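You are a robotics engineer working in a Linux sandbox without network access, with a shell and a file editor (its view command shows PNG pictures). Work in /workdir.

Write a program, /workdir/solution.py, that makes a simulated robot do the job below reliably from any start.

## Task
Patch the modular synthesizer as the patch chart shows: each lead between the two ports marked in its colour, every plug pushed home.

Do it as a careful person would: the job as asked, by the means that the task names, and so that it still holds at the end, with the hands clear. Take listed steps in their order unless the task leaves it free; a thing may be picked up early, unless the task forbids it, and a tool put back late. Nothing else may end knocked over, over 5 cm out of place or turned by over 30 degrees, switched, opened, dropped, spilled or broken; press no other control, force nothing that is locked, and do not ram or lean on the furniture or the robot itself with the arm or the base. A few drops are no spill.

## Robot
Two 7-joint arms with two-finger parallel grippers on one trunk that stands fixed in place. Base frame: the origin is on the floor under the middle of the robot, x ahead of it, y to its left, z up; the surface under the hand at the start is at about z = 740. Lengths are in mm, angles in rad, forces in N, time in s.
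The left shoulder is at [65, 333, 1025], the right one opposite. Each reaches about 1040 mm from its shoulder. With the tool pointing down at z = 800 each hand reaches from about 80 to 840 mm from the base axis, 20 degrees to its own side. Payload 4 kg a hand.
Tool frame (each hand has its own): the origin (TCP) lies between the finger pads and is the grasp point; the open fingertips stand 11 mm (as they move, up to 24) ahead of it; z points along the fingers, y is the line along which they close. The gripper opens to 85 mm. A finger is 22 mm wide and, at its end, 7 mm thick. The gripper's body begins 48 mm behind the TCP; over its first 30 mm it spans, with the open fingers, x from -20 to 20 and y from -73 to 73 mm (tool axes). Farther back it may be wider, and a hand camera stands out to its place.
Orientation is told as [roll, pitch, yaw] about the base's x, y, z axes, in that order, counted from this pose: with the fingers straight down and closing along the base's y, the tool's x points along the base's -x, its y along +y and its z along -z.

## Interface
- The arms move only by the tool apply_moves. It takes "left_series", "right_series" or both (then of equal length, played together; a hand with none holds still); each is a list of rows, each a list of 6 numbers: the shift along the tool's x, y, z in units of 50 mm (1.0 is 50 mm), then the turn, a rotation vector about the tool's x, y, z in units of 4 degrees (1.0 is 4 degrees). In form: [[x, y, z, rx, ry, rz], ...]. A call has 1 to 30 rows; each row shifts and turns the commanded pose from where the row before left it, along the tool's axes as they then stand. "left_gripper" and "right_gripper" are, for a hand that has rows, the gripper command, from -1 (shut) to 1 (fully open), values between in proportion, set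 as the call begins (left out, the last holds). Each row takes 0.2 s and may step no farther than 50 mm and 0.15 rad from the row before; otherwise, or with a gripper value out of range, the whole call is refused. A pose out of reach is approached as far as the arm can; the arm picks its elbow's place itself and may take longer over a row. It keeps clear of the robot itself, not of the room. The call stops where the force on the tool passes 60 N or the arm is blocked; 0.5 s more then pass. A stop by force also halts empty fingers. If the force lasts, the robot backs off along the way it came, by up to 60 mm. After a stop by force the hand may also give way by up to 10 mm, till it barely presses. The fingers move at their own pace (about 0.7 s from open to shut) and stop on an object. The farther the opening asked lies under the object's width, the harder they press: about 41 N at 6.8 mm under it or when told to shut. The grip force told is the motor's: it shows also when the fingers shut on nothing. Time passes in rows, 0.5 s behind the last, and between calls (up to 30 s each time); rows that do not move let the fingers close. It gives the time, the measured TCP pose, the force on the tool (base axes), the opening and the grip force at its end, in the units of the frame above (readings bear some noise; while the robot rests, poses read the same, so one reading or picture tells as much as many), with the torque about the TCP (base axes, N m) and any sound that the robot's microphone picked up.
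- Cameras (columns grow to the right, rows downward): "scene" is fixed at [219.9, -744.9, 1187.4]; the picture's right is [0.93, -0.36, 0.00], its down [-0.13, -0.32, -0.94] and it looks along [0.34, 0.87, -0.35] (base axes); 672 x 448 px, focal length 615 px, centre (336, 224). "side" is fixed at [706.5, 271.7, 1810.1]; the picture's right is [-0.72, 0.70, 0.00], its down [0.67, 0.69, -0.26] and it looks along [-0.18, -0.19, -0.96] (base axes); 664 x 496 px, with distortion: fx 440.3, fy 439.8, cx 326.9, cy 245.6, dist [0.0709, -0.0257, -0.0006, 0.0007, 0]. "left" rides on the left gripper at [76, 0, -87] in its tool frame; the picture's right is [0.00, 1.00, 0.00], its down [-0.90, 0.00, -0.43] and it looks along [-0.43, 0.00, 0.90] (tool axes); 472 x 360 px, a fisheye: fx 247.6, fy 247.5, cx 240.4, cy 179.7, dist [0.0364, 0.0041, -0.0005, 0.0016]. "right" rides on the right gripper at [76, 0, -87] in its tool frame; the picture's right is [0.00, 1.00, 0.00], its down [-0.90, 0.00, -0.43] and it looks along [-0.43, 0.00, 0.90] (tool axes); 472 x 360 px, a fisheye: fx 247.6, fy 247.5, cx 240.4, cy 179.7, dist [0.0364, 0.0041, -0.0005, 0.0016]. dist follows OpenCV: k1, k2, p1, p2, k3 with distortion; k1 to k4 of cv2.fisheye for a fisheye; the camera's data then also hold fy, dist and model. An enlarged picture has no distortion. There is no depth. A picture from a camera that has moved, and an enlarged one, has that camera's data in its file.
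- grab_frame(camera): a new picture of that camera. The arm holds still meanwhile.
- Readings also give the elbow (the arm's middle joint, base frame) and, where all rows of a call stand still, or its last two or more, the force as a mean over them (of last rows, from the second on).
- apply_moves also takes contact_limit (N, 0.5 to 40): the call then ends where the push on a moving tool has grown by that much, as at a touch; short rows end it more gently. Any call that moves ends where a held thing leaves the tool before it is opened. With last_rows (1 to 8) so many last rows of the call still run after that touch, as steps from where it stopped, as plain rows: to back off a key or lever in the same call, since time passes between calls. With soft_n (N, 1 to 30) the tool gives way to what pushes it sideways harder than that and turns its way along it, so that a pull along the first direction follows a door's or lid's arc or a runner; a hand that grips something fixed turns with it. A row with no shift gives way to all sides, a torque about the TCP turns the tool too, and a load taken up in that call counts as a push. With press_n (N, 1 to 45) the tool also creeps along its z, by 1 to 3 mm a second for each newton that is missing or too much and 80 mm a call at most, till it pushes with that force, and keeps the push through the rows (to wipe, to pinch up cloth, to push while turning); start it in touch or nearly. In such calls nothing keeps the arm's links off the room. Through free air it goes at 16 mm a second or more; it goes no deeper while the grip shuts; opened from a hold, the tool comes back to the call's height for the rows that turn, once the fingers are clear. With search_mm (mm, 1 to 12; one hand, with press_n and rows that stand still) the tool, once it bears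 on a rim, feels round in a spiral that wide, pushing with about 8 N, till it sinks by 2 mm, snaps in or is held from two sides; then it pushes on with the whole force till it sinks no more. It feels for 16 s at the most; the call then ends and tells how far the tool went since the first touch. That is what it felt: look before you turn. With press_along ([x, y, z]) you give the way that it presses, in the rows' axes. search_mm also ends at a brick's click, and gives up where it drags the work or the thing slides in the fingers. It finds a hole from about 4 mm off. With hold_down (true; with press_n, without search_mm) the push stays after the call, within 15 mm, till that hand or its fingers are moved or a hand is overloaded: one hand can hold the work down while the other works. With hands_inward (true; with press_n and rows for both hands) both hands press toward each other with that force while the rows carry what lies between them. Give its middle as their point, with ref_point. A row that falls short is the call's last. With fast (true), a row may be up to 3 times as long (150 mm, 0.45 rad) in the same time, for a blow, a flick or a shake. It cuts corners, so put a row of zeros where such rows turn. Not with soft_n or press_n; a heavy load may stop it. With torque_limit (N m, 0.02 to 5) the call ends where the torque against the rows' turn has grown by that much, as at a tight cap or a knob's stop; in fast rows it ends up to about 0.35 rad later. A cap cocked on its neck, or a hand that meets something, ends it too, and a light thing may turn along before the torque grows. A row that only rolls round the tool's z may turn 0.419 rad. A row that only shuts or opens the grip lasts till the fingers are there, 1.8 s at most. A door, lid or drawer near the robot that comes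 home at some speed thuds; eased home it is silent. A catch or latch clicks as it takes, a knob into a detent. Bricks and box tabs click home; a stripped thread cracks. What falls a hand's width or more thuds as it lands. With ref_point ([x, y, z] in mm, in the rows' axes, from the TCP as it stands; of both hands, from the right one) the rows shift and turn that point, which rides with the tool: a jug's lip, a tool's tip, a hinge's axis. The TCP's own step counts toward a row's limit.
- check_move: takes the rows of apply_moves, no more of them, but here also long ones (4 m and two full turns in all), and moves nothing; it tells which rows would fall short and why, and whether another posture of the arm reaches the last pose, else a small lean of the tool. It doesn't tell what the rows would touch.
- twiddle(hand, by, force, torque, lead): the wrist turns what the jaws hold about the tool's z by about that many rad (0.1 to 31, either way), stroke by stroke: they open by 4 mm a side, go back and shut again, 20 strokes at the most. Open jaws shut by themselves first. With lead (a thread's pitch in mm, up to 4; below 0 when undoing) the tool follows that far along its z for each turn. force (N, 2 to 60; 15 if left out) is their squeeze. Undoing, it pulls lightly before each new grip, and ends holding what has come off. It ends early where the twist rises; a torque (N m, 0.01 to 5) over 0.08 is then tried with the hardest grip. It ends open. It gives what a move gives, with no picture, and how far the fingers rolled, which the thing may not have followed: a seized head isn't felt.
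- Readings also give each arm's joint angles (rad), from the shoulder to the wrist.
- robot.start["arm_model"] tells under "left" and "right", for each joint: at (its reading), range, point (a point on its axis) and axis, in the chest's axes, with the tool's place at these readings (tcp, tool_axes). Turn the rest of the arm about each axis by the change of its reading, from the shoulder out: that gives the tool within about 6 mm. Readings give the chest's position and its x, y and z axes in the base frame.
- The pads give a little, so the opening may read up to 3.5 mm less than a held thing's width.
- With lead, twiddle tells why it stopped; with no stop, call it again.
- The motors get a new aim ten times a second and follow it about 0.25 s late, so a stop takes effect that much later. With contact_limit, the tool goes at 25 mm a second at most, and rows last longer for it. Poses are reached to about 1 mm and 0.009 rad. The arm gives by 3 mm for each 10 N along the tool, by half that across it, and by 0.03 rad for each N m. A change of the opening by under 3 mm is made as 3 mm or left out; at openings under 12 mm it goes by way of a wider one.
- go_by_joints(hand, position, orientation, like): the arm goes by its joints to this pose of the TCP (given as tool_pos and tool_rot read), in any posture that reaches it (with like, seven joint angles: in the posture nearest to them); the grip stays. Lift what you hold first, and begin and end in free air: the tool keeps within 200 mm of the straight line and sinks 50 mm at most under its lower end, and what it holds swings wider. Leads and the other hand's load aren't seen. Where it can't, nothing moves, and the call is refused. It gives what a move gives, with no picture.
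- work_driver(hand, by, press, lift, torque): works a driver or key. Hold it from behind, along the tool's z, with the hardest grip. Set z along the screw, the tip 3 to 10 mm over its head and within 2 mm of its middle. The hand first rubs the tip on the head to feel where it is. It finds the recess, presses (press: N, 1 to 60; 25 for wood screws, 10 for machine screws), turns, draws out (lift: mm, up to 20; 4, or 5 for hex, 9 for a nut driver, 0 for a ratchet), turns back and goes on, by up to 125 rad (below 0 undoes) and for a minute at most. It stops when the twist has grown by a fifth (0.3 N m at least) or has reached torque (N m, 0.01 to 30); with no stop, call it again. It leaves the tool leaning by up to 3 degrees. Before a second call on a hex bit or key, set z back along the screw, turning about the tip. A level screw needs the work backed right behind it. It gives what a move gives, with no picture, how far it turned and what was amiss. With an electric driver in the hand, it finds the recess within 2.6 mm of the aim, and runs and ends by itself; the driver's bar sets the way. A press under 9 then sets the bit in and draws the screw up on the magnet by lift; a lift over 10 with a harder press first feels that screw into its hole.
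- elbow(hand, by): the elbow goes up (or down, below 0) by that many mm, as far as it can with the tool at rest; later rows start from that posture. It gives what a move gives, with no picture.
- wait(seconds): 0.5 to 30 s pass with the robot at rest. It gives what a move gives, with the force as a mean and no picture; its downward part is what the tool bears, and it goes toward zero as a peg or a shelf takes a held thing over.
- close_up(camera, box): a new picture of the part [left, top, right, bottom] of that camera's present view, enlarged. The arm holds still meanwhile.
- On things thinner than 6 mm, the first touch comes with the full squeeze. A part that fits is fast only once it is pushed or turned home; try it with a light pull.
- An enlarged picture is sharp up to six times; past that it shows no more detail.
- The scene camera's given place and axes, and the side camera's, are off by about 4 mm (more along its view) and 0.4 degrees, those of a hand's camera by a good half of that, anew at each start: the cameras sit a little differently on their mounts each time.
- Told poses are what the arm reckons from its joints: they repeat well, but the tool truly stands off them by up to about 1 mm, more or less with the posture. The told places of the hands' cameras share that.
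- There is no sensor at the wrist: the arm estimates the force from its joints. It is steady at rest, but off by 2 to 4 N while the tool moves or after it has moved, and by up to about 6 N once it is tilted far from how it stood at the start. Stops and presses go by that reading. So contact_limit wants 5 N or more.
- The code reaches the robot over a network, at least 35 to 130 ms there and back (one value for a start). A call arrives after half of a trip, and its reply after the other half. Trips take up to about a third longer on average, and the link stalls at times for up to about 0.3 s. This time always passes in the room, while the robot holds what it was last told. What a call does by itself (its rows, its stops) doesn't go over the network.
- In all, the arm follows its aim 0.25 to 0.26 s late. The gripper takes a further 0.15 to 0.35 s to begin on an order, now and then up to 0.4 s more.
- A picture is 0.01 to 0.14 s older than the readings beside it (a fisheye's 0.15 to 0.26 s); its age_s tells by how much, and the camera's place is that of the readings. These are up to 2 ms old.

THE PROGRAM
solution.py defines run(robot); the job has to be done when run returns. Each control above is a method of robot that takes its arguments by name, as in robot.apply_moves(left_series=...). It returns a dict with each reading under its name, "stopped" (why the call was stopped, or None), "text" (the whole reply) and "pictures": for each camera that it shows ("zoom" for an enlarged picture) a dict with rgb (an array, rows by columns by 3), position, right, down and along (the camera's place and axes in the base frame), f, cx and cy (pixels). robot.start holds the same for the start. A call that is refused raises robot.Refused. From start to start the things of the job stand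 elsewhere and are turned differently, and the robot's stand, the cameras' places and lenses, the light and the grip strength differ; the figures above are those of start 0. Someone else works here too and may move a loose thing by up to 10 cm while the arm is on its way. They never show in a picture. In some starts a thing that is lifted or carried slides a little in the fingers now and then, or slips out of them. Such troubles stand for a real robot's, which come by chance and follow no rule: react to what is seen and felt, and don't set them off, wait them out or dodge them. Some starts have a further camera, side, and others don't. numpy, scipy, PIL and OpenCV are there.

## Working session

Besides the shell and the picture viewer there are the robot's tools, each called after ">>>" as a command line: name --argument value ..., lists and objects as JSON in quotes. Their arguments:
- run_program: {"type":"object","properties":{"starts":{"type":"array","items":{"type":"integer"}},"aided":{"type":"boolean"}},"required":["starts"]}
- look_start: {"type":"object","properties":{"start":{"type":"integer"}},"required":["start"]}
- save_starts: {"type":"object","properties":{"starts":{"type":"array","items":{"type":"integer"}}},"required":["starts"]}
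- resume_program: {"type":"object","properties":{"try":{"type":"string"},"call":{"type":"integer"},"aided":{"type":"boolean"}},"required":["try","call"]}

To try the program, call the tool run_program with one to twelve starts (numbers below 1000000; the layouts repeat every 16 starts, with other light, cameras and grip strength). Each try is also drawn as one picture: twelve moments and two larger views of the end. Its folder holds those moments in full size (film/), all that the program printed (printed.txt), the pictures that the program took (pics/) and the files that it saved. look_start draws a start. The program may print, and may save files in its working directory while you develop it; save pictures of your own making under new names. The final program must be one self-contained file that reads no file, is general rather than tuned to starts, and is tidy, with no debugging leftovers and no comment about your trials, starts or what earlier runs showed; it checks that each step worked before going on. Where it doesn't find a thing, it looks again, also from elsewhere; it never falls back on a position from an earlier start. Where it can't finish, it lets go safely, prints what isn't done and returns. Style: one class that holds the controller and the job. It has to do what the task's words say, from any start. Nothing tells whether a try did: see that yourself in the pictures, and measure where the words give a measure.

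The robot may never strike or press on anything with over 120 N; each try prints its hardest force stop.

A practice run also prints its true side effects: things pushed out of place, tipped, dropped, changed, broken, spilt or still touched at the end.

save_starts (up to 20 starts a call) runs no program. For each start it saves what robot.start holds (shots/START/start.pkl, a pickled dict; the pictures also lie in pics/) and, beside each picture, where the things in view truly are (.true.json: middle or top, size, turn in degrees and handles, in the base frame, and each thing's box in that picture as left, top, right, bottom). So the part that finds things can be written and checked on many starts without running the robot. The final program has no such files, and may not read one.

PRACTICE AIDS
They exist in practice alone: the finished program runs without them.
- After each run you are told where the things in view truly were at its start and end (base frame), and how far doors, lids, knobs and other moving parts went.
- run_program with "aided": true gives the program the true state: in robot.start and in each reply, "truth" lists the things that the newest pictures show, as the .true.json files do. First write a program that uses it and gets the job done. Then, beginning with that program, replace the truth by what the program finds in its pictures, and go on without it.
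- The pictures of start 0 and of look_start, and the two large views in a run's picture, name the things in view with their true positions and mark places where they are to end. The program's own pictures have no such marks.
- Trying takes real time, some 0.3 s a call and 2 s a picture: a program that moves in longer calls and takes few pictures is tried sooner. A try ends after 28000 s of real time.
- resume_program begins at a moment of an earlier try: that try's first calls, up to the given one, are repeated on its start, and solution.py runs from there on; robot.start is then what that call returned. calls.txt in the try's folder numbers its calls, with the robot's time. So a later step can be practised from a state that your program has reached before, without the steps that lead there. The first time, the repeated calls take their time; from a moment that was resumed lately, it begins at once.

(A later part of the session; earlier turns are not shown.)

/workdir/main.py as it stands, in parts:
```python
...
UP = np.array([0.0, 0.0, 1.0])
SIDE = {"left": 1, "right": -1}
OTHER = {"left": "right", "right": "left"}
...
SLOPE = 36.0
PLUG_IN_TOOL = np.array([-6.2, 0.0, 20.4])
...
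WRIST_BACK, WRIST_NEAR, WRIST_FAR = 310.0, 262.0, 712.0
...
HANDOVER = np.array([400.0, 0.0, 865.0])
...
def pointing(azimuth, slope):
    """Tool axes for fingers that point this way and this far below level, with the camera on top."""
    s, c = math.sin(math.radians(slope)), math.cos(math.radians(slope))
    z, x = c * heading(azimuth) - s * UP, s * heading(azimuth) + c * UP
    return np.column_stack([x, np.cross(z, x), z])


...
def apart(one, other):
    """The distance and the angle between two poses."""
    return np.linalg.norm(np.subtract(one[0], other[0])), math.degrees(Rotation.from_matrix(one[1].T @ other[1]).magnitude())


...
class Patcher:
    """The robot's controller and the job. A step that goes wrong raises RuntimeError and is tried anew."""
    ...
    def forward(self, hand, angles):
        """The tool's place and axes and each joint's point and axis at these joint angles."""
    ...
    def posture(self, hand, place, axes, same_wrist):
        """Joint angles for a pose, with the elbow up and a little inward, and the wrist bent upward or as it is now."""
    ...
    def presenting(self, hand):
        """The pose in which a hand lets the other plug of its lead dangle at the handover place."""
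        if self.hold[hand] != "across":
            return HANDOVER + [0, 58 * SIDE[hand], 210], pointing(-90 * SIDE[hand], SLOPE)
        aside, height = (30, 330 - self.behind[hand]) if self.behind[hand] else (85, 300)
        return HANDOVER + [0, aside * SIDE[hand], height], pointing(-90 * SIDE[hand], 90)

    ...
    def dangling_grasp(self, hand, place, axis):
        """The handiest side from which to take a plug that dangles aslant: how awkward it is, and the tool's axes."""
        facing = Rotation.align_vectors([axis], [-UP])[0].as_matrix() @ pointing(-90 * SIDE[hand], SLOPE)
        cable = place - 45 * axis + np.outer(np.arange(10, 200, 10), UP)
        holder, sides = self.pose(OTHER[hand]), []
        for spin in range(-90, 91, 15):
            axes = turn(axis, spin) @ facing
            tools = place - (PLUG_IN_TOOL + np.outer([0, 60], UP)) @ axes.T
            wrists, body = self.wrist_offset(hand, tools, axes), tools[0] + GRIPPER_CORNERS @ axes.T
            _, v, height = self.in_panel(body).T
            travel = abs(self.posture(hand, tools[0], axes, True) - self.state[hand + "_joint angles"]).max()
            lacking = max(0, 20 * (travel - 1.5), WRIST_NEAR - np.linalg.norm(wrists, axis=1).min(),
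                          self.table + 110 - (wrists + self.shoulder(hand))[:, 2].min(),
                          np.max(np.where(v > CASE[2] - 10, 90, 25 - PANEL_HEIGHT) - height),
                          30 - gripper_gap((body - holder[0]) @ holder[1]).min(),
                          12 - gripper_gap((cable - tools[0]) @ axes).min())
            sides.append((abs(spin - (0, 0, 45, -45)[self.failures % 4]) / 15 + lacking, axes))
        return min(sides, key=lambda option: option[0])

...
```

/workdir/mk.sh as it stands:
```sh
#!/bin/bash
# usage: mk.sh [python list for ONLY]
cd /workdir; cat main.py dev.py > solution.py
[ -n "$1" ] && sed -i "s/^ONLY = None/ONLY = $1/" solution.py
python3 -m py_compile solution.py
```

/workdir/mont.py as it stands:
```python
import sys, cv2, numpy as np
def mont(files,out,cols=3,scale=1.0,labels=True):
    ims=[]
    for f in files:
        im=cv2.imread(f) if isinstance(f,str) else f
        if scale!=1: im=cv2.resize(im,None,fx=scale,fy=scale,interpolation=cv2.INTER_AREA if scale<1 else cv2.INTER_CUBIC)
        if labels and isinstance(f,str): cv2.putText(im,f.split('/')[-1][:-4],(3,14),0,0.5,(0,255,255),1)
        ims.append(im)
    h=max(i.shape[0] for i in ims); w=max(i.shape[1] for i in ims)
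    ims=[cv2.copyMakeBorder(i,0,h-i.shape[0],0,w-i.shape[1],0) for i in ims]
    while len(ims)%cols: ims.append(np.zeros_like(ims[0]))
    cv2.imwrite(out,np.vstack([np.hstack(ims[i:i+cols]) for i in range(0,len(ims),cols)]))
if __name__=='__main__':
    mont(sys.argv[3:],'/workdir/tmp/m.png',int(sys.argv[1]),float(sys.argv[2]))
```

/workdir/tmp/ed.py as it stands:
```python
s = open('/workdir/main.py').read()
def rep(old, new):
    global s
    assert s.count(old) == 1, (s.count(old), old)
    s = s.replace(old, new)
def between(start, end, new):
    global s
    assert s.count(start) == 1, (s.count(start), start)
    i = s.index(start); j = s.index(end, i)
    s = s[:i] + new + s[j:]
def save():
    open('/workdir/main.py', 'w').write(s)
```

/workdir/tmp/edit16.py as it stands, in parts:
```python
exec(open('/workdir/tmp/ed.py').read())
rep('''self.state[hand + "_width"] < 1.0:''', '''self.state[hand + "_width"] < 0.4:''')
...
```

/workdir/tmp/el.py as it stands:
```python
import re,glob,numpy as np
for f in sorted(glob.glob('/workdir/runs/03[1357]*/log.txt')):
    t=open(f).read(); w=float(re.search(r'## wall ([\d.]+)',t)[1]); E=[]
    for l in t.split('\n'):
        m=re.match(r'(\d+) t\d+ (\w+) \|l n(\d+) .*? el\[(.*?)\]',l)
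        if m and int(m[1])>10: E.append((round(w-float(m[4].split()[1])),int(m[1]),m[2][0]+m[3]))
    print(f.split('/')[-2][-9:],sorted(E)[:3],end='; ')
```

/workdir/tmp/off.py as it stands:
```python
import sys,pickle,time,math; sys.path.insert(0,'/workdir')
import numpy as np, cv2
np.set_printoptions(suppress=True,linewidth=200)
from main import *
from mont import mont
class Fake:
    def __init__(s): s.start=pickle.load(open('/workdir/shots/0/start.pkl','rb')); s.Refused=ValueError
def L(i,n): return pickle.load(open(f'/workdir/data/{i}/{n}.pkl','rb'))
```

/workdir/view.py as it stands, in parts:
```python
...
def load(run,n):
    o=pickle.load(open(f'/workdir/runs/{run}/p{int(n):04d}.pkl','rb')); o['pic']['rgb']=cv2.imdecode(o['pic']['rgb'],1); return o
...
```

```bash
cd /workdir/tmp && cat > edit17.py <<'EOF'
exec(open('/workdir/tmp/ed.py').read())
rep('''            travel = abs(self.posture(hand, tools[0], axes, True) - self.state[hand + "_joint angles"]).max()
            lacking = max(0, 20 * (travel - 1.5), WRIST_NEAR - np.linalg.norm(wrists, axis=1).min(),
''','''            angles, (low, high) = self.posture(hand, tools[0], axes, True), np.transpose(self.arms[hand]["range"])
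            lacking = max(0, 20 * (abs(angles - self.state[hand + "_joint angles"]).max() - 1.5),
                          300 * np.maximum(low - angles, angles - high).max() + 20,
                          WRIST_NEAR - np.linalg.norm(wrists, axis=1).min(),
''')
save()
EOF
python3 edit17.py
cat > a1.py <<'EOF'
from off import *
lay=pickle.load(open('lay.pkl','rb'))
for L_,hold in ((0,'upright'),(0,'across')):
  P=Patcher(Fake()); P.panel=lay[L_][0]; P.table=740
  for hand in SIDE:
    print(L_,hand,hold); P.hold[OTHER[hand]]=hold; pp=P.presenting(OTHER[hand]); P.pose=lambda h,pp=pp:pp
    side=SIDE[hand]; level=pointing(-90*side,SLOPE)
    P.state={**P.state,hand+'_joint angles':P.posture(hand,HANDOVER+[45,side*103,5],level,False)}
    print(np.round(P.state[hand+'_joint angles'],2))
    for lean in (0,6,12,20,30,45,65):
        row=[]
        for az in range(0,360,30):
            axis=pointing(az,90-lean)[:,2]; place=HANDOVER+axis*35+35*UP-0*UP
            c,ax=P.dangling_grasp(hand,place,axis)
            q=P.posture(hand,place-ax@PLUG_IN_TOOL,ax,True); r=np.array(P.arms[hand]['range']); m=np.minimum(q-r[:,0],r[:,1]-q).min(); err=np.linalg.norm(P.forward(hand,q)[0]-(place-ax@PLUG_IN_TOOL))
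            row.append(f'{c:2.0f}/{np.degrees(np.arcsin(-ax[2,2])):2.0f}/{apart((place,ax),(place,pointing(-90*SIDE[hand],SLOPE)))[1]:3.0f}{"!" if m<0.03 else "?" if err>3 else " "}')
        print(f'{lean:2d}',' '.join(row))
EOF
python3 a1.py
```

```text
0 left upright
[ 0.14  0.72  0.29  2.08  1.8  -1.19 -0.38]
 0  0/36/  0   0/36/  0   0/36/  0   0/36/  0   0/36/  0   0/36/  0   0/36/  0   0/36/  0   0/36/  0   0/36/  0   0/36/  0   0/36/  0 
 6  0/36/  6   0/39/  6   1/40/ 16   2/42/  6   1/40/ 16   0/39/  6   0/36/  6   0/33/  6   0/31/  6   0/30/  6   0/31/  6   0/33/  6 
12  0/35/ 12   2/41/ 12   8/44/ 19   5/38/ 76   3/38/ 46   1/38/ 19   0/35/ 12   0/29/ 12   0/25/ 12   0/24/ 12   0/25/ 12   0/29/ 12 
20  0/34/ 20   7/44/ 20  14/48/ 25  11/44/ 63   4/39/ 49   2/39/ 25   0/34/ 20   0/24/ 20   0/18/ 20   0/16/ 20   0/18/ 20   0/24/ 20 
30  6/38/ 33  14/45/ 30  23/45/ 42  18/45/ 66   8/38/ 54   5/31/ 42   0/31/ 30   0/18/ 30   0/ 9/ 30   0/ 6/ 30   0/ 9/ 30   0/18/ 30 
45  1/34/ 47  13/55/ 47  13/55/ 47  11/45/ 74   2/45/ 54   0/45/ 45   0/25/ 45   0/ 7/ 45   0/-5/ 45  23/ 1/ 63   0/-5/ 45   0/ 7/ 45 
65 10/50/ 78   8/50/ 67  24/62/ 86  14/50/ 78   4/38/ 71   1/26/ 67   0/14/ 65   1/ 3/ 67  34/-7/ 71! 37/14/107   3/ 3/ 78   3/14/ 71 
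0 right upright
[ 0.14  0.72  0.29  2.08  1.8  -1.19 -0.38]
 0  0/36/  0   0/36/  0   0/36/  0   0/36/  0   0/36/  0   0/36/  0   0/36/  0   0/36/  0   0/36/  0   0/36/  0   0/36/  0   0/36/  0 
 6  0/36/  6   0/33/  6   0/31/  6   0/30/  6   0/31/  6   0/33/  6   0/36/  6   0/39/  6   1/40/ 16   2/42/  6   1/40/ 16   0/39/  6 
12  0/35/ 12   0/29/ 12   0/25/ 12   0/24/ 12   0/25/ 12   0/29/ 12   0/35/ 12   1/38/ 19   3/38/ 46   5/38/ 76   8/44/ 19   2/41/ 12 
20  0/34/ 20   0/24/ 20   0/18/ 20   0/16/ 20   0/18/ 20   0/24/ 20   0/34/ 20   2/39/ 25   4/39/ 49  11/44/ 63  14/48/ 25   7/44/ 20 
30  6/38/ 33   0/18/ 30   0/ 9/ 30   0/ 6/ 30   0/ 9/ 30   0/18/ 30   0/31/ 30   6/38/ 33   8/38/ 54  18/45/ 66  20/45/ 42  14/45/ 30 
45  1/34/ 47   0/ 7/ 45   0/-5/ 45  23/-8/ 47!  0/-5/ 45   0/ 7/ 45   0/25/ 45   0/45/ 45   2/45/ 54  11/45/ 74  13/55/ 47  13/55/ 47 
65 10/50/ 78   3/14/ 71   7/38/107  41/14/107  34/-7/ 71!  1/ 3/ 67   0/14/ 65   2/38/ 65   4/38/ 71  14/50/ 78  24/62/ 86   8/50/ 67 
0 left across
[ 0.14  0.72  0.29  2.08  1.8  -1.19 -0.38]
 0  0/36/  0   0/36/  0   0/36/  0   0/36/  0   0/36/  0   0/36/  0   0/36/  0   0/36/  0   0/36/  0   0/36/  0   0/36/  0   0/36/  0 
 6  0/36/  6   0/39/  6   1/40/ 16   2/42/  6   1/40/ 16   0/39/  6   0/36/  6   0/33/  6   0/31/  6   0/30/  6   0/31/  6   0/33/  6 
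12  0/35/ 12   2/41/ 12   8/44/ 19   5/38/ 76   3/38/ 46   1/38/ 19   0/35/ 12   0/29/ 12   0/25/ 12   0/24/ 12   0/25/ 12   0/29/ 12 
20  0/34/ 20   7/44/ 20  14/48/ 25  11/44/ 63   4/39/ 49   2/39/ 25   0/34/ 20   0/24/ 20   0/18/ 20   0/16/ 20   0/18/ 20   0/24/ 20 
30  6/38/ 33  14/45/ 30  23/45/ 42  18/45/ 66   8/38/ 54   5/31/ 42   0/31/ 30   0/18/ 30   0/ 9/ 30   0/ 6/ 30   0/ 9/ 30   0/18/ 30 
45  1/34/ 47  13/55/ 47  13/55/ 47   9/45/ 74   2/45/ 54   0/45/ 45   0/25/ 45   0/ 7/ 45   0/-5/ 45  23/ 1/ 63   0/-5/ 45   0/ 7/ 45 
65 10/50/ 78   8/50/ 67  22/62/ 86  10/50/ 78   4/38/ 71   1/26/ 67   0/14/ 65   1/ 3/ 67  34/-7/ 71! 37/14/107   3/ 3/ 78   3/14/ 71 
0 right across
[ 0.14  0.72  0.29  2.08  1.8  -1.19 -0.38]
 0  0/36/  0   0/36/  0   0/36/  0   0/36/  0   0/36/  0   0/36/  0   0/36/  0   0/36/  0   0/36/  0   0/36/  0   0/36/  0   0/36/  0 
 6  0/36/  6   0/33/  6   0/31/  6   0/30/  6   0/31/  6   0/33/  6   0/36/  6   0/39/  6   1/40/ 16   2/42/  6   1/40/ 16   0/39/  6 
12  0/35/ 12   0/29/ 12   0/25/ 12   0/24/ 12   0/25/ 12   0/29/ 12   0/35/ 12   1/38/ 19   3/38/ 46   5/38/ 76   8/44/ 19   2/41/ 12 
20  0/34/ 20   0/24/ 20   0/18/ 20   0/16/ 20   0/18/ 20   0/24/ 20   0/34/ 20   2/39/ 25   4/39/ 49  11/44/ 63  14/48/ 25   7/44/ 20 
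30  6/38/ 33   0/18/ 30   0/ 9/ 30   0/ 6/ 30   0/ 9/ 30   0/18/ 30   0/31/ 30   6/38/ 33   8/38/ 54  18/45/ 66  20/45/ 42  14/45/ 30 
45  1/34/ 47   0/ 7/ 45   0/-5/ 45  23/-8/ 47!  0/-5/ 45   0/ 7/ 45   0/25/ 45   0/45/ 45   2/45/ 54   9/45/ 74  13/55/ 47  13/55/ 47 
65 10/50/ 78   3/14/ 71   7/38/107  41/14/107  34/-7/ 71!  1/ 3/ 67   0/14/ 65   2/38/ 65   4/38/ 71  10/50/ 78  22/62/ 86   8/50/ 67 
```

```bash
cd /workdir/tmp && timeout 570 python3 dry.py 0.003 0 6 10 13 2>&1 | tail -40
```

```text
L0 calls 723 t 1571 seated 14 troubles 10 hold {'left': None, 'right': None}
L6 calls 646 t 1379 seated 14 troubles 5 hold {'left': None, 'right': None}
L10 calls 648 t 1368 seated 14 troubles 4 hold {'left': None, 'right': None}
L13 calls 719 t 1507 seated 14 troubles 6 hold {'left': None, 'right': None}
('big j6', 'swing<unfold') [(28, 13), (28, 10), (28, 6)]
('big j7', 'swing<fly_to_lead<pick_up') [(38, 10), (35, 0), (34, 13)]
('big j7', 'swing<park<look_for<fly_to_lead<pick_up') [(32, 10), (29, 6)]
('big j7', 'swing<present<take_dangling') [(44, 10), (41, 13), (39, 6)]
('big j7', 'swing<shake_off<take_dangling') [(31, 0)]
('big j7', 'swing<unfold') [(37, 13), (37, 10), (37, 6)]
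('dev', 'swing<unfold') [(377, 13), (377, 10), (377, 6)]
('hands', 'grip<take<take_dangling') [(-9, 13), (-21, 6)]
('hands', 'play<move<take_dangling') [(-9, 13), (-21, 6)]
('hands', 'swing<glide<take_dangling') [(-3, 6), (-9, 13), (-18, 0)]
('leftrows', 'play<let_dangle') [(10, 13), (10, 10), (10, 6)]
('limit j4', 'swing<glide<line_up<plug_in') [(-3, 0)]
('limit j6', 'swing<glide<take_dangling') [(9, 6), (6, 13)]
('plugs', 'swing<glide<line_up<plug_in') [(13, 13), (13, 10), (13, 6)]
('plugs', 'swing<glide<line_up<unplug') [(13, 13)]
('plugs', 'swing<glide<park<fly_to_lead<pick_up') [(13, 6)]
('plugs', 'swing<glide<park<line_up<plug_in') [(1, 0)]
('plugs', 'swing<glide<plug_in') [(13, 13), (13, 10), (13, 6)]
('plugs', 'swing<glide<present<take_dangling') [(13, 13)]
('tether', 'swing<glide<take_dangling') [(322, 10), (310, 13), (306, 6)]
('unreach', 'swing<move<lift<pick_up') [(25, 10)]
('unreach', 'swing<move<pick_up') [(25, 10)]
```

```bash
cd /workdir && cp main.py tmp/main_038.py && ./mk.sh && grep -n "^CABLE_COST\|^DROP\|^CAP\|^ONLY" solution.py
```

```text
61:CABLE_COST = 12.0
1397:ONLY = None
1400:CAP = 10
1401:DROP = 0
```

>>> run_program --starts '[5012,5014,5021,5023,5009,5010,5011,5019]'

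```text
start 5012: the program ran to its end; ended at 1179 s after 611 calls; force stops 0; side effects: none; picture: runs/038_start5012/film.png
truly, at the start (base frame, mm): red lead middle [403.0, 320.0, 742.0]; red plug middle [429.0, 228.0, 744.0], turned 64.0 degrees; red plug middle [464.0, 247.0, 744.0], turned 172.0 degrees; yellow lead middle [516.0, -164.0, 742.0]; yellow plug middle [442.0, -103.0, 744.0], turned -167.0 degrees; yellow plug middle [473.0, -78.0, 744.0], turned 74.0 degrees; blue lead middle [583.0, 441.0, 742.0]; blue plug middle [557.0, 350.0, 744.0], turned 26.0 degrees; blue plug middle [597.0, 350.0, 744.0], turned 163.0 degrees; green lead middle [560.0, -77.0, 745.0]; green plug middle [495.0, -10.0, 744.0], turned -151.0 degrees; green plug middle [528.0, 13.0, 744.0], turned -146.0 degrees; orange lead middle [662.0, 439.0, 742.0]; orange plug middle [635.0, 349.0, 744.0], turned 15.0 degrees; orange plug middle [675.0, 346.0, 744.0], turned 156.0 degrees; purple lead middle [590.0, -212.0, 742.0]
truly, at the end (base frame, mm): red lead middle [723.0, 187.0, 874.0]; red plug middle [687.0, 210.0, 801.0], turned -157.0 degrees; red plug middle [687.0, 162.0, 801.0], turned 162.0 degrees; yellow lead middle [704.0, 169.0, 874.0]; yellow plug middle [687.0, 114.0, 801.0], turned -31.0 degrees; yellow plug middle [654.0, 211.0, 800.0], turned 13.0 degrees; blue lead middle [703.0, 115.0, 873.0]; blue plug middle [654.0, 163.0, 801.0], turned -177.0 degrees; blue plug middle [686.0, 67.0, 801.0], turned 169.0 degrees; green lead middle [688.0, 72.0, 868.0]; green plug middle [654.0, 115.0, 801.0], turned -167.0 degrees; green plug middle [653.0, 19.0, 800.0], turned -114.0 degrees; orange lead middle [682.0, 64.0, 871.0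]; orange plug middle [620.0, 67.0, 801.0], turned -158.0 degrees; orange plug middle [686.0, 18.0, 800.0], turned -164.0 degrees; purple lead middle [696.0, 24.0, 841.0]
All leads are patched.
seated 14 sim 1178.5 real 1399

start 5014: the program ran to its end; ended at 1208 s after 617 calls; force stops 0; side effects: none; picture: runs/038_start5014/film.png
truly, at the start (base frame, mm): red lead middle [518.0, 298.0, 742.0]; red plug middle [501.0, 204.0, 744.0], turned 38.0 degrees; red plug middle [541.0, 205.0, 744.0], turned 146.0 degrees; yellow lead middle [555.0, -198.0, 742.0]; yellow plug middle [561.0, -102.0, 744.0], turned 142.0 degrees; yellow plug middle [600.0, -113.0, 744.0], turned 16.0 degrees; blue lead middle [645.0, 425.0, 742.0]; blue plug middle [614.0, 335.0, 744.0], turned 29.0 degrees; blue plug middle [654.0, 330.0, 744.0], turned 137.0 degrees; green lead middle [528.0, -107.0, 742.0]; green plug middle [520.0, -12.0, 744.0], turned 154.0 degrees; green plug middle [560.0, -17.0, 744.0], turned 27.0 degrees; orange lead middle [755.0, 304.0, 742.0]; orange plug middle [776.0, 226.0, 744.0], turned 25.0 degrees; orange plug middle [816.0, 229.0, 744.0], turned 159.0 degrees; purple lead middle [814.0, -222.0, 742.0]
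truly, at the end (base frame, mm): red lead middle [718.0, 212.0, 856.0]; red plug middle [682.0, 177.0, 801.0], turned -158.0 degrees; red plug middle [681.0, 225.0, 801.0], turned 139.0 degrees; yellow lead middle [688.0, 181.0, 885.0]; yellow plug middle [648.0, 224.0, 801.0], turned -31.0 degrees; yellow plug middle [683.0, 129.0, 801.0], turned 54.0 degrees; blue lead middle [691.0, 135.0, 883.0]; blue plug middle [649.0, 176.0, 801.0], turned -140.0 degrees; blue plug middle [684.0, 81.0, 801.0], turned 171.0 degrees; green lead middle [684.0, 79.0, 876.0]; green plug middle [652.0, 32.0, 801.0], turned -27.0 degrees; green plug middle [650.0, 128.0, 800.0], turned 12.0 degrees; orange lead middle [666.0, 68.0, 836.0]; orange plug middle [685.0, 33.0, 800.0], turned -116.0 degrees; orange plug middle [618.0, 79.0, 801.0], turned -13.0 degrees; purple lead middle [691.0, 40.0, 831.0]
All leads are patched.
seated 14 sim 1207.6 real 1418

start 5021: the program ran to its end; ended at 1196 s after 654 calls; force stops 0; side effects: none; picture: runs/038_start5021/film.png
truly, at the start (base frame, mm): red lead middle [479.0, 356.0, 742.0]; red plug middle [476.0, 260.0, 744.0], turned 47.0 degrees; red plug middle [516.0, 267.0, 744.0], turned 154.0 degrees; yellow lead middle [551.0, -147.0, 742.0]; yellow plug middle [576.0, -55.0, 744.0], turned 128.0 degrees; yellow plug middle [612.0, -73.0, 744.0], turned -1.0 degrees; blue lead middle [653.0, 469.0, 742.0]; blue plug middle [618.0, 380.0, 744.0], turned 8.0 degrees; blue plug middle [657.0, 373.0, 744.0], turned 144.0 degrees; green lead middle [680.0, -196.0, 742.0]; green plug middle [661.0, -103.0, 744.0], turned 154.0 degrees; green plug middle [701.0, -103.0, 744.0], turned 26.0 degrees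; orange lead middle [715.0, 495.0, 743.0]; orange plug middle [690.0, 408.0, 744.0], turned 14.0 degrees; orange plug middle [730.0, 404.0, 744.0], turned 147.0 degrees; purple lead middle [740.0, -177.0, 742.0]
truly, at the end (base frame, mm): red lead middle [742.0, 248.0, 876.0]; red plug middle [705.0, 264.0, 801.0], turned -145.0 degrees; red plug middle [711.0, 217.0, 801.0], turned 176.0 degrees; yellow lead middle [726.0, 226.0, 874.0]; yellow plug middle [717.0, 169.0, 800.0], turned -15.0 degrees; yellow plug middle [672.0, 260.0, 801.0], turned 17.0 degrees; blue lead middle [731.0, 179.0, 876.0]; blue plug middle [678.0, 213.0, 801.0], turned -140.0 degrees; blue plug middle [723.0, 122.0, 801.0], turned -176.0 degrees; green lead middle [724.0, 121.0, 874.0]; green plug middle [696.0, 70.0, 800.0], turned -17.0 degrees; green plug middle [684.0, 165.0, 801.0], turned 19.0 degrees; orange lead middle [717.0, 119.0, 870.0]; orange plug middle [658.0, 113.0, 801.0], turned -156.0 degrees; orange plug middle [729.0, 74.0, 801.0], turned -145.0 degrees; purple lead middle [734.0, 81.0, 832.0]
All leads are patched.
seated 14 sim 1195.8 real 1491

start 5023: the program ran to its end; ended at 1184 s after 619 calls; force stops 0; side effects: none; picture: runs/038_start5023/film.png
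truly, at the start (base frame, mm): red lead middle [515.0, 419.0, 742.0]; red plug middle [480.0, 330.0, 744.0], turned 27.0 degrees; red plug middle [520.0, 324.0, 744.0], turned 135.0 degrees; yellow lead middle [528.0, -241.0, 742.0]; yellow plug middle [503.0, -149.0, 744.0], turned 158.0 degrees; yellow plug middle [543.0, -147.0, 744.0], turned 29.0 degrees; blue lead middle [590.0, 436.0, 742.0]; blue plug middle [575.0, 343.0, 744.0], turned 27.0 degrees; blue plug middle [615.0, 344.0, 744.0], turned 148.0 degrees; green lead middle [633.0, -235.0, 742.0]; green plug middle [594.0, -148.0, 744.0], turned 167.0 degrees; green plug middle [633.0, -140.0, 744.0], turned 38.0 degrees; orange lead middle [669.0, 444.0, 742.0]; orange plug middle [655.0, 353.0, 744.0], turned 15.0 degrees; orange plug middle [695.0, 352.0, 744.0], turned 140.0 degrees; purple lead middle [694.0, -251.0, 742.0]
truly, at the end (base frame, mm): red lead middle [630.0, 199.0, 884.0]; red plug middle [609.0, 167.0, 801.0], turned -136.0 degrees; red plug middle [602.0, 214.0, 801.0], turned 137.0 degrees; yellow lead middle [619.0, 174.0, 881.0]; yellow plug middle [569.0, 209.0, 801.0], turned -14.0 degrees; yellow plug middle [617.0, 119.0, 800.0], turned 54.0 degrees; blue lead middle [627.0, 129.0, 879.0]; blue plug middle [577.0, 162.0, 801.0], turned -137.0 degrees; blue plug middle [624.0, 72.0, 801.0], turned -172.0 degrees; green lead middle [619.0, 74.0, 881.0]; green plug middle [599.0, 20.0, 801.0], turned -18.0 degrees; green plug middle [584.0, 114.0, 801.0], turned 22.0 degrees; orange lead middle [619.0, 73.0, 869.0]; orange plug middle [559.0, 62.0, 801.0], turned -139.0 degrees; orange plug middle [632.0, 25.0, 801.0], turned -141.0 degrees; purple lead middle [637.0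, 32.0, 833.0]
All leads are patched.
seated 14 sim 1184.0 real 1406

start 5009: the program ran to its end; ended at 1169 s after 642 calls; force stops 0; side effects: none; picture: runs/038_start5009/film.png
truly, at the start (base frame, mm): red lead middle [453.0, 412.0, 742.0]; red plug middle [481.0, 320.0, 744.0], turned 47.0 degrees; red plug middle [515.0, 339.0, 745.0], turned -160.0 degrees; yellow lead middle [419.0, -98.0, 742.0]; yellow plug middle [454.0, -9.0, 744.0], turned 121.0 degrees; yellow plug middle [488.0, -32.0, 744.0], turned -8.0 degrees; blue lead middle [544.0, 306.0, 742.0]; blue plug middle [508.0, 215.0, 744.0], turned 61.0 degrees; blue plug middle [548.0, 213.0, 744.0], turned 141.0 degrees; green lead middle [575.0, -259.0, 742.0]; green plug middle [550.0, -166.0, 744.0], turned 158.0 degrees; green plug middle [590.0, -164.0, 744.0], turned 29.0 degrees; orange lead middle [653.0, 430.0, 742.0]; orange plug middle [640.0, 335.0, 744.0], turned 41.0 degrees; orange plug middle [680.0, 338.0, 744.0], turned 148.0 degrees; purple lead middle [760.0, -245.0, 742.0]
truly, at the end (base frame, mm): red lead middle [733.0, 186.0, 875.0]; red plug middle [702.0, 213.0, 801.0], turned -159.0 degrees; red plug middle [695.0, 166.0, 801.0], turned 157.0 degrees; yellow lead middle [712.0, 170.0, 874.0]; yellow plug middle [688.0, 118.0, 801.0], turned -37.0 degrees; yellow plug middle [669.0, 218.0, 800.0], turned 3.0 degrees; blue lead middle [705.0, 114.0, 873.0]; blue plug middle [662.0, 170.0, 801.0], turned -173.0 degrees; blue plug middle [681.0, 71.0, 801.0], turned 145.0 degrees; green lead middle [680.0, 72.0, 877.0]; green plug middle [641.0, 28.0, 801.0], turned -38.0 degrees; green plug middle [655.0, 123.0, 800.0], turned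 3.0 degrees; orange lead middle [679.0, 70.0, 867.0]; orange plug middle [616.0, 80.0, 801.0], turned -162.0 degrees; orange plug middle [674.0, 23.0, 801.0], turned -174.0 degrees; purple lead middle [681.0, 28.0, 831.0]
All leads are patched.
seated 14 sim 1168.7 real 1445

start 5010: the program ran to its end; ended at 1179 s after 616 calls; force stops 0; side effects: none; picture: runs/038_start5010/film.png
truly, at the start (base frame, mm): red lead middle [495.0, 365.0, 742.0]; red plug middle [427.0, 298.0, 744.0], turned 2.0 degrees; red plug middle [460.0, 276.0, 744.0], turned 110.0 degrees; yellow lead middle [429.0, -204.0, 742.0]; yellow plug middle [431.0, -108.0, 744.0], turned 142.0 degrees; yellow plug middle [470.0, -117.0, 744.0], turned 13.0 degrees; blue lead middle [603.0, 427.0, 742.0]; blue plug middle [578.0, 334.0, 744.0], turned 38.0 degrees; blue plug middle [618.0, 332.0, 744.0], turned 134.0 degrees; green lead middle [629.0, -243.0, 742.0]; green plug middle [602.0, -152.0, 744.0], turned 160.0 degrees; green plug middle [642.0, -149.0, 744.0], turned 31.0 degrees; orange lead middle [668.0, 441.0, 742.0]; orange plug middle [655.0, 350.0, 744.0], turned 19.0 degrees; orange plug middle [695.0, 351.0, 744.0], turned 156.0 degrees; purple lead middle [720.0, -252.0, 742.0]
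truly, at the end (base frame, mm): red lead middle [702.0, 198.0, 875.0]; red plug middle [665.0, 214.0, 801.0], turned -150.0 degrees; red plug middle [672.0, 166.0, 801.0], turned -178.0 degrees; yellow lead middle [687.0, 175.0, 874.0]; yellow plug middle [679.0, 119.0, 801.0], turned -18.0 degrees; yellow plug middle [632.0, 209.0, 801.0], turned 20.0 degrees; blue lead middle [695.0, 129.0, 874.0]; blue plug middle [639.0, 161.0, 801.0], turned -138.0 degrees; blue plug middle [686.0, 71.0, 801.0], turned 179.0 degrees; green lead middle [683.0, 73.0, 878.0]; green plug middle [660.0, 19.0, 801.0], turned -20.0 degrees; green plug middle [646.0, 114.0, 801.0], turned 22.0 degrees; orange lead middle [683.0, 71.0, 866.0]; orange plug middle [621.0, 62.0, 801.0], turned -144.0 degrees; orange plug middle [693.0, 24.0, 801.0], turned -141.0 degrees; purple lead middle [698.0, 31.0, 832.0]
All leads are patched.
seated 14 sim 1179.2 real 1342

start 5011: the program ran to its end; ended at 1154 s after 623 calls; force stops 0; side effects: none; picture: runs/038_start5011/film.png
truly, at the start (base frame, mm): red lead middle [459.0, 393.0, 742.0]; red plug middle [431.0, 302.0, 744.0], turned 31.0 degrees; red plug middle [470.0, 298.0, 744.0], turned 138.0 degrees; yellow lead middle [577.0, -230.0, 745.0]; yellow plug middle [522.0, -158.0, 744.0], turned -163.0 degrees; yellow plug middle [557.0, -132.0, 745.0], turned -83.0 degrees; blue lead middle [588.0, 402.0, 742.0]; blue plug middle [568.0, 309.0, 744.0], turned 43.0 degrees; blue plug middle [608.0, 309.0, 744.0], turned 136.0 degrees; green lead middle [603.0, -236.0, 742.0]; green plug middle [607.0, -137.0, 744.0], turned 154.0 degrees; green plug middle [644.0, -153.0, 744.0], turned 122.0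 degrees; orange lead middle [670.0, 420.0, 742.0]; orange plug middle [639.0, 329.0, 744.0], turned 29.0 degrees; orange plug middle [679.0, 324.0, 744.0], turned 137.0 degrees; purple lead middle [708.0, -249.0, 742.0]
truly, at the end (base frame, mm): red lead middle [661.0, 201.0, 874.0]; red plug middle [622.0, 217.0, 801.0], turned -142.0 degrees; red plug middle [630.0, 170.0, 801.0], turned 178.0 degrees; yellow lead middle [637.0, 175.0, 883.0]; yellow plug middle [589.0, 212.0, 801.0], turned -21.0 degrees; yellow plug middle [638.0, 122.0, 801.0], turned 60.0 degrees; blue lead middle [646.0, 130.0, 882.0]; blue plug middle [598.0, 164.0, 801.0], turned -133.0 degrees; blue plug middle [646.0, 75.0, 801.0], turned 179.0 degrees; green lead middle [641.0, 77.0, 881.0]; green plug middle [622.0, 22.0, 801.0], turned -17.0 degrees; green plug middle [606.0, 117.0, 801.0], turned 21.0 degrees; orange lead middle [643.0, 72.0, 872.0]; orange plug middle [581.0, 64.0, 801.0], turned -140.0 degrees; orange plug middle [654.0, 28.0, 801.0], turned -156.0 degrees; purple lead middle [660.0, 35.0, 833.0]
All leads are patched.
seated 14 sim 1154.1 real 1373

start 5019: the program ran to its end; ended at 1205 s after 619 calls; force stops 0; side effects: none; picture: runs/038_start5019/film.png
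truly, at the start (base frame, mm): red lead middle [414.0, 377.0, 742.0]; red plug middle [399.0, 283.0, 744.0], turned 39.0 degrees; red plug middle [439.0, 284.0, 744.0], turned 146.0 degrees; yellow lead middle [551.0, -215.0, 742.0]; yellow plug middle [515.0, -126.0, 744.0], turned 165.0 degrees; yellow plug middle [554.0, -119.0, 744.0], turned 36.0 degrees; blue lead middle [578.0, 427.0, 742.0]; blue plug middle [554.0, 335.0, 744.0], turned 34.0 degrees; blue plug middle [593.0, 333.0, 744.0], turned 141.0 degrees; green lead middle [634.0, -214.0, 742.0]; green plug middle [605.0, -123.0, 744.0], turned 161.0 degrees; green plug middle [645.0, -119.0, 744.0], turned 32.0 degrees; orange lead middle [660.0, 439.0, 742.0]; orange plug middle [631.0, 348.0, 744.0], turned 23.0 degrees; orange plug middle [671.0, 346.0, 744.0], turned 158.0 degrees; purple lead middle [744.0, -196.0, 742.0]
truly, at the end (base frame, mm): red lead middle [639.0, 198.0, 871.0]; red plug middle [599.0, 221.0, 801.0], turned -148.0 degrees; red plug middle [603.0, 173.0, 801.0], turned 172.0 degrees; yellow lead middle [611.0, 180.0, 883.0]; yellow plug middle [566.0, 218.0, 801.0], turned -15.0 degrees; yellow plug middle [608.0, 125.0, 801.0], turned 59.0 degrees; blue lead middle [617.0, 132.0, 882.0]; blue plug middle [570.0, 170.0, 801.0], turned -137.0 degrees; blue plug middle [613.0, 78.0, 801.0], turned 174.0 degrees; green lead middle [613.0, 78.0, 876.0]; green plug middle [585.0, 27.0, 801.0], turned -27.0 degrees; green plug middle [575.0, 122.0, 801.0], turned 18.0 degrees; orange lead middle [612.0, 70.0, 871.0]; orange plug middle [547.0, 71.0, 801.0], turned -168.0 degrees; orange plug middle [618.0, 30.0, 801.0], turned -159.0 degrees; purple lead middle [624.0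, 35.0, 833.0]
All leads are patched.
seated 14 sim 1204.7 real 1408
```

```bash
cd /workdir; for d in runs/038_*; do echo "== $d"; grep -h "TROUBLE\|REFUSED" $d/log.txt | cut -c1-200; grep -h "## grasp" $d/log.txt | grep -v "behind 0.0" | cut -c1-120; grep -h "## press" $d/log.txt | grep -v "search True" | cut -c1-120;  done; cat lg.sh; cat tmp/dg.py
```

```text
== runs/038_start5009
== runs/038_start5010
== runs/038_start5011
== runs/038_start5012
== runs/038_start5014
## press 30 search False off [-0.4 -2.1  4.4]
## press 22 rock True off [-0.3 -0.8 -2.5]
== runs/038_start5019
== runs/038_start5021
== runs/038_start5023
#!/bin/bash
# lg.sh run from to [all]: notes (and calls) between two call numbers
awk -v a=$2 -v b=$3 -v all=$4 '/^[0-9]/{n=$1} n>=a && n<=b { if (/^##/) print n, $0; else if (all && !/ wait/) print }' /workdir/runs/$1/log.txt | sed 's/ q\[[^]]*\] el\[[^]]*\]//g; s/ no truth;//g; s/; the commanded pose is now the measured one//; s/{.camera.: //; s/, .box.*//; s/ MARGIN j. [-0-9.]*//g; s/None/-/g; s/.left.: //; s/.right.: //; s/## //' | cut -c1-${W:-150}
import re,glob,numpy as np
R=[]
for f in sorted(glob.glob('/workdir/runs/03[1-9]*/log.txt')+glob.glob('/workdir/runs/0[4-9]*/log.txt')):
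    L=[l for l in open(f) if l.startswith('##')]
    for i,l in enumerate(L):
        m=re.match(r'## dangling \[(.*?)\] lean \[(.*?)\] ([\d.]+)',l)
        if not m: continue
        st=[x for x in L[:i] if 'STEP' in x][-1]; h=eval(st[st.index('{'):]); taker='left' if h['left'] is None else 'right'; hold=h['left'] or h['right']
        p=np.array(m[1].split(),float); le=np.array(m[2].split(),float); s=1 if taker=='left' else -1
        nxt=L[i+1].strip() if i+1<len(L) else ''
        R.append((f.split('/')[-2],hold,round(p[1]*s),round(p[0]-400),round(le[1]*s),round(le[0]),'TROUBLE' in nxt and nxt[11:]))
print(len(R))
for hold in('across','upright'):
    A=np.array([r[2:6] for r in R if r[1]==hold and not r[0].startswith('034')]); print(hold,len(A)); print(np.percentile(A,[0,2,10,50,90,98,100],axis=0).T)
for r in R:
    if (r[6] or r[4]>7) and not r[0].startswith('034'): print(r)
```

View /workdir/runs/038_start5014/film.png

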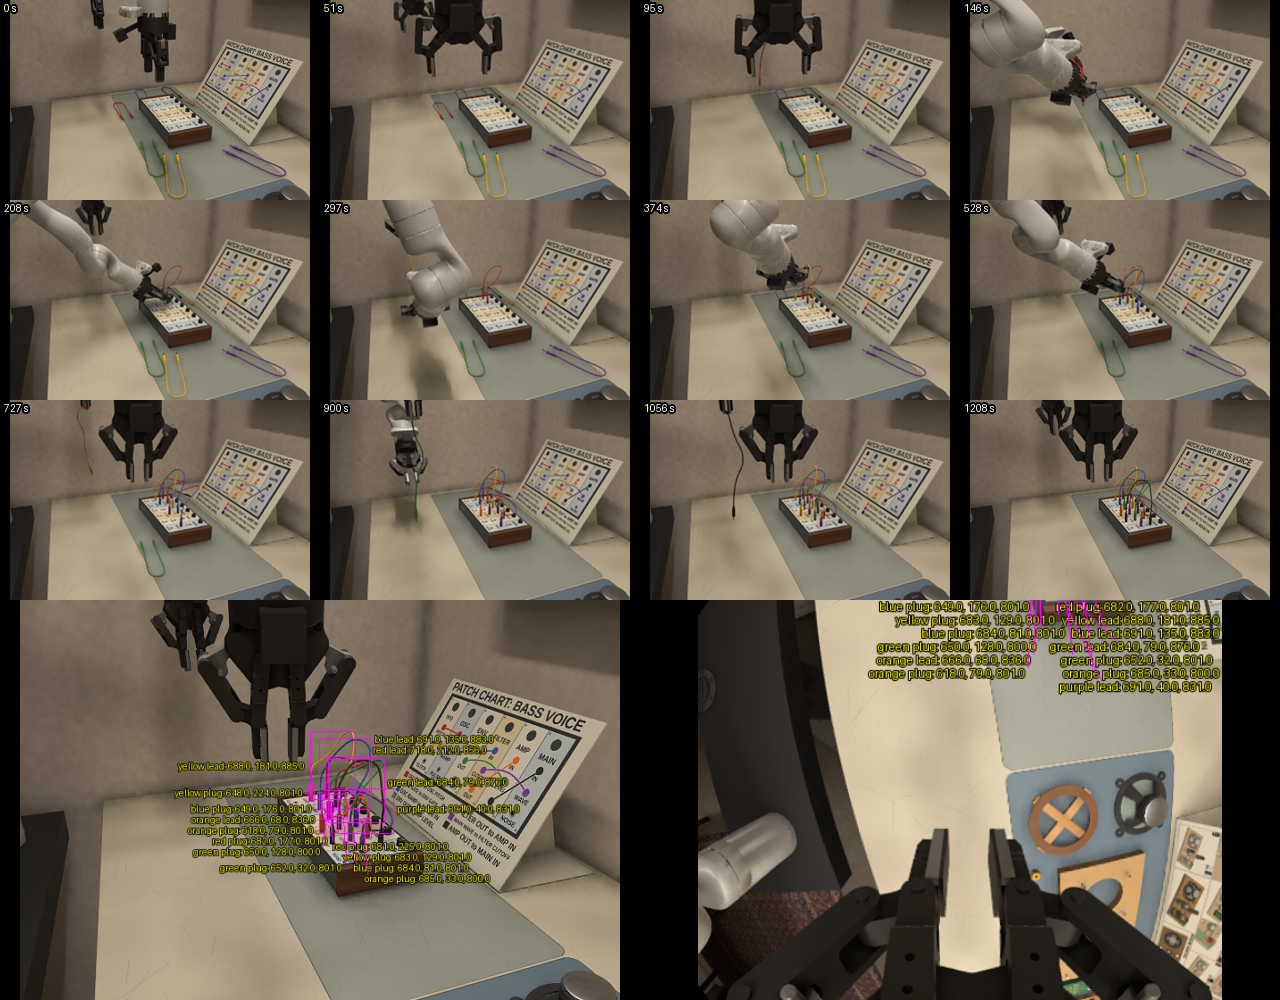

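```bash
cd /workdir && python3 tmp/dg.py | tail -40; python3 tmp/el.py 2>&1 | tail -12; du -sh runs; df -h /workdir | tail -1
```

```text
584
across 251
[[-78. -68. -46.  -4.  -2.   1.   1.]
 [-22. -13. -12.  -9.   6.   8.  38.]
 [-27.  -5.  -3.  -2.   0.   6.  20.]
 [-15.  -6.  -4.  -3.   3.   4.   9.]]
upright 252
[[-19.   -11.    -3.     3.     6.     7.    12.  ]
 [-46.   -19.    -9.    -5.     8.    19.    31.  ]
 [-14.    -9.    -6.    -4.    -1.    13.    17.  ]
 [ -8.    -5.98  -2.     1.     3.     7.    21.  ]]
('031_start134', 'across', -15, 38, 11, -8, False)
('031_start134', 'upright', -18, -38, 9, 21, False)
('035_start4006', 'upright', 2, -16, 14, 3, 'the dangling orange plug was missed')
('035_start4006', 'upright', -9, -19, 13, 1, 'the dangling orange plug was missed')
('035_start4006', 'upright', -11, -20, 13, 1, 'the dangling orange plug was missed')
('035_start4006', 'upright', -12, -20, 13, 0, False)
('035_start4013', 'across', -27, -4, -9, -2, 'the black plug does not hang still')
('037_start4004', 'across', -53, -3, 2, 1, 'the dangling blue plug was missed')
('037_start4004', 'across', -53, -3, 2, 1, 'the dangling blue plug was missed')
('037_start4006', 'upright', 4, 4, 17, 3, 'a move was stopped: stopped in row 1 (left hand): the arm was blocked (upper arm on something outside); the commanded pose is now the measured one')
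('037_start4006', 'upright', 2, 0, 17, 2, 'a move was stopped: stopped in row 18 (left hand): the arm was blocked (upper arm on something outside); the commanded pose is now the measured one')
('037_start4013', 'across', -51, 2, 8, 1, 'the yellow plug does not hang still')
('037_start4013', 'across', -46, 5, 20, 2, False)
('037_start4015', 'across', -52, 0, 8, 0, False)
('038_start5014', 'across', -20, 36, 13, -8, False)
('038_start5014', 'upright', -9, -46, 14, -1, False)
_start129 [(174, 419, 'g0'), (175, 277, 'g0'), (176, 126, 'g0')]; _start130 [(175, 126, 'g0'), (175, 275, 'g0'), (176, 420, 'g0')]; _start131 [(175, 126, 'g0'), (175, 279, 'g0'), (175, 424, 'g0')]; _start132 [(177, 127, 'g0'), (178, 276, 'g0'), (178, 436, 'g0')]; _start134 [(157, 617, 'a9'), (157, 618, 'a17'), (157, 619, 'a9')]; _start141 [(217, 341, 'g0'), (224, 281, 'g0'), (224, 353, 'a16')]; _start142 [(177, 126, 'g0'), (177, 275, 'g0'), (177, 419, 'g0')]; _start143 [(173, 291, 'g0'), (174, 138, 'g0'), (174, 440, 'g0')]; start2000 [(173, 427, 'g0'), (174, 125, 'g0'), (174, 276, 'g0')]; start2005 [(178, 124, 'g0'), (178, 275, 'g0'), (178, 419, 'g0')]; start2007 [(175, 125, 'g0'), (175, 276, 'g0'), (176, 426, 'g0')]; start2008 [(175, 277, 'g0'), (176, 125, 'g0'), (176, 425, 'g0')]; start2009 [(259, 556, 'g0'), (262, 327, 'g0'), (266, 14, 'g0')]; start2010 [(176, 130, 'g0'), (176, 352, 'g0'), (176, 500, 'g0')]; start2012 [(178, 483, 'a7'), (212, 485, 'a4'), (213, 487, 'a17')]; start2014 [(177, 124, 'g0'), (177, 424, 'g0'), (178, 278, 'g0')]; start4001 [(178, 129, 'g0'), (179, 284, 'g0'), (180, 430, 'g0')]; start4002 [(174, 128, 'g0'), (174, 282, 'g0'), (174, 431, 'g0')]; start4003 [(177, 284, 'g0'), (177, 434, 'g0'), (178, 128, 'g0')]; start4004 [(159, 329, 'a5'), (174, 331, 'a6'), (176, 128, 'g0')]; start4006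 [(168, 493, 'a4'), (172, 495, 'a4'), (173, 129, 'g0')]; start4011 [(174, 289, 'g0'), (176, 132, 'g0'), (176, 443, 'g0')]; start4013 [(179, 378, 'a5'), (179, 379, 'a8'), (179, 380, 'a17')]; start4015 [(175, 289, 'g0'), (176, 132, 'g0'), (176, 440, 'g0')]; start4004 [(157, 143, 'a5'), (157, 500, 'a5'), (158, 340, 'a5')]; start4006 [(57, 555, 'a5'), (58, 553, 'a7'), (58, 559, 'a7')]; start4013 [(198, 426, 'a4'), (198, 432, 'a8'), (202, 427, 'a10')]; start4015 [(155, 383, 'a5'), (158, 137, 'a5'), (172, 139, 'a6')]; 5.5G	runs
/dev/vda        252G  7.1G   75G   9% /
```

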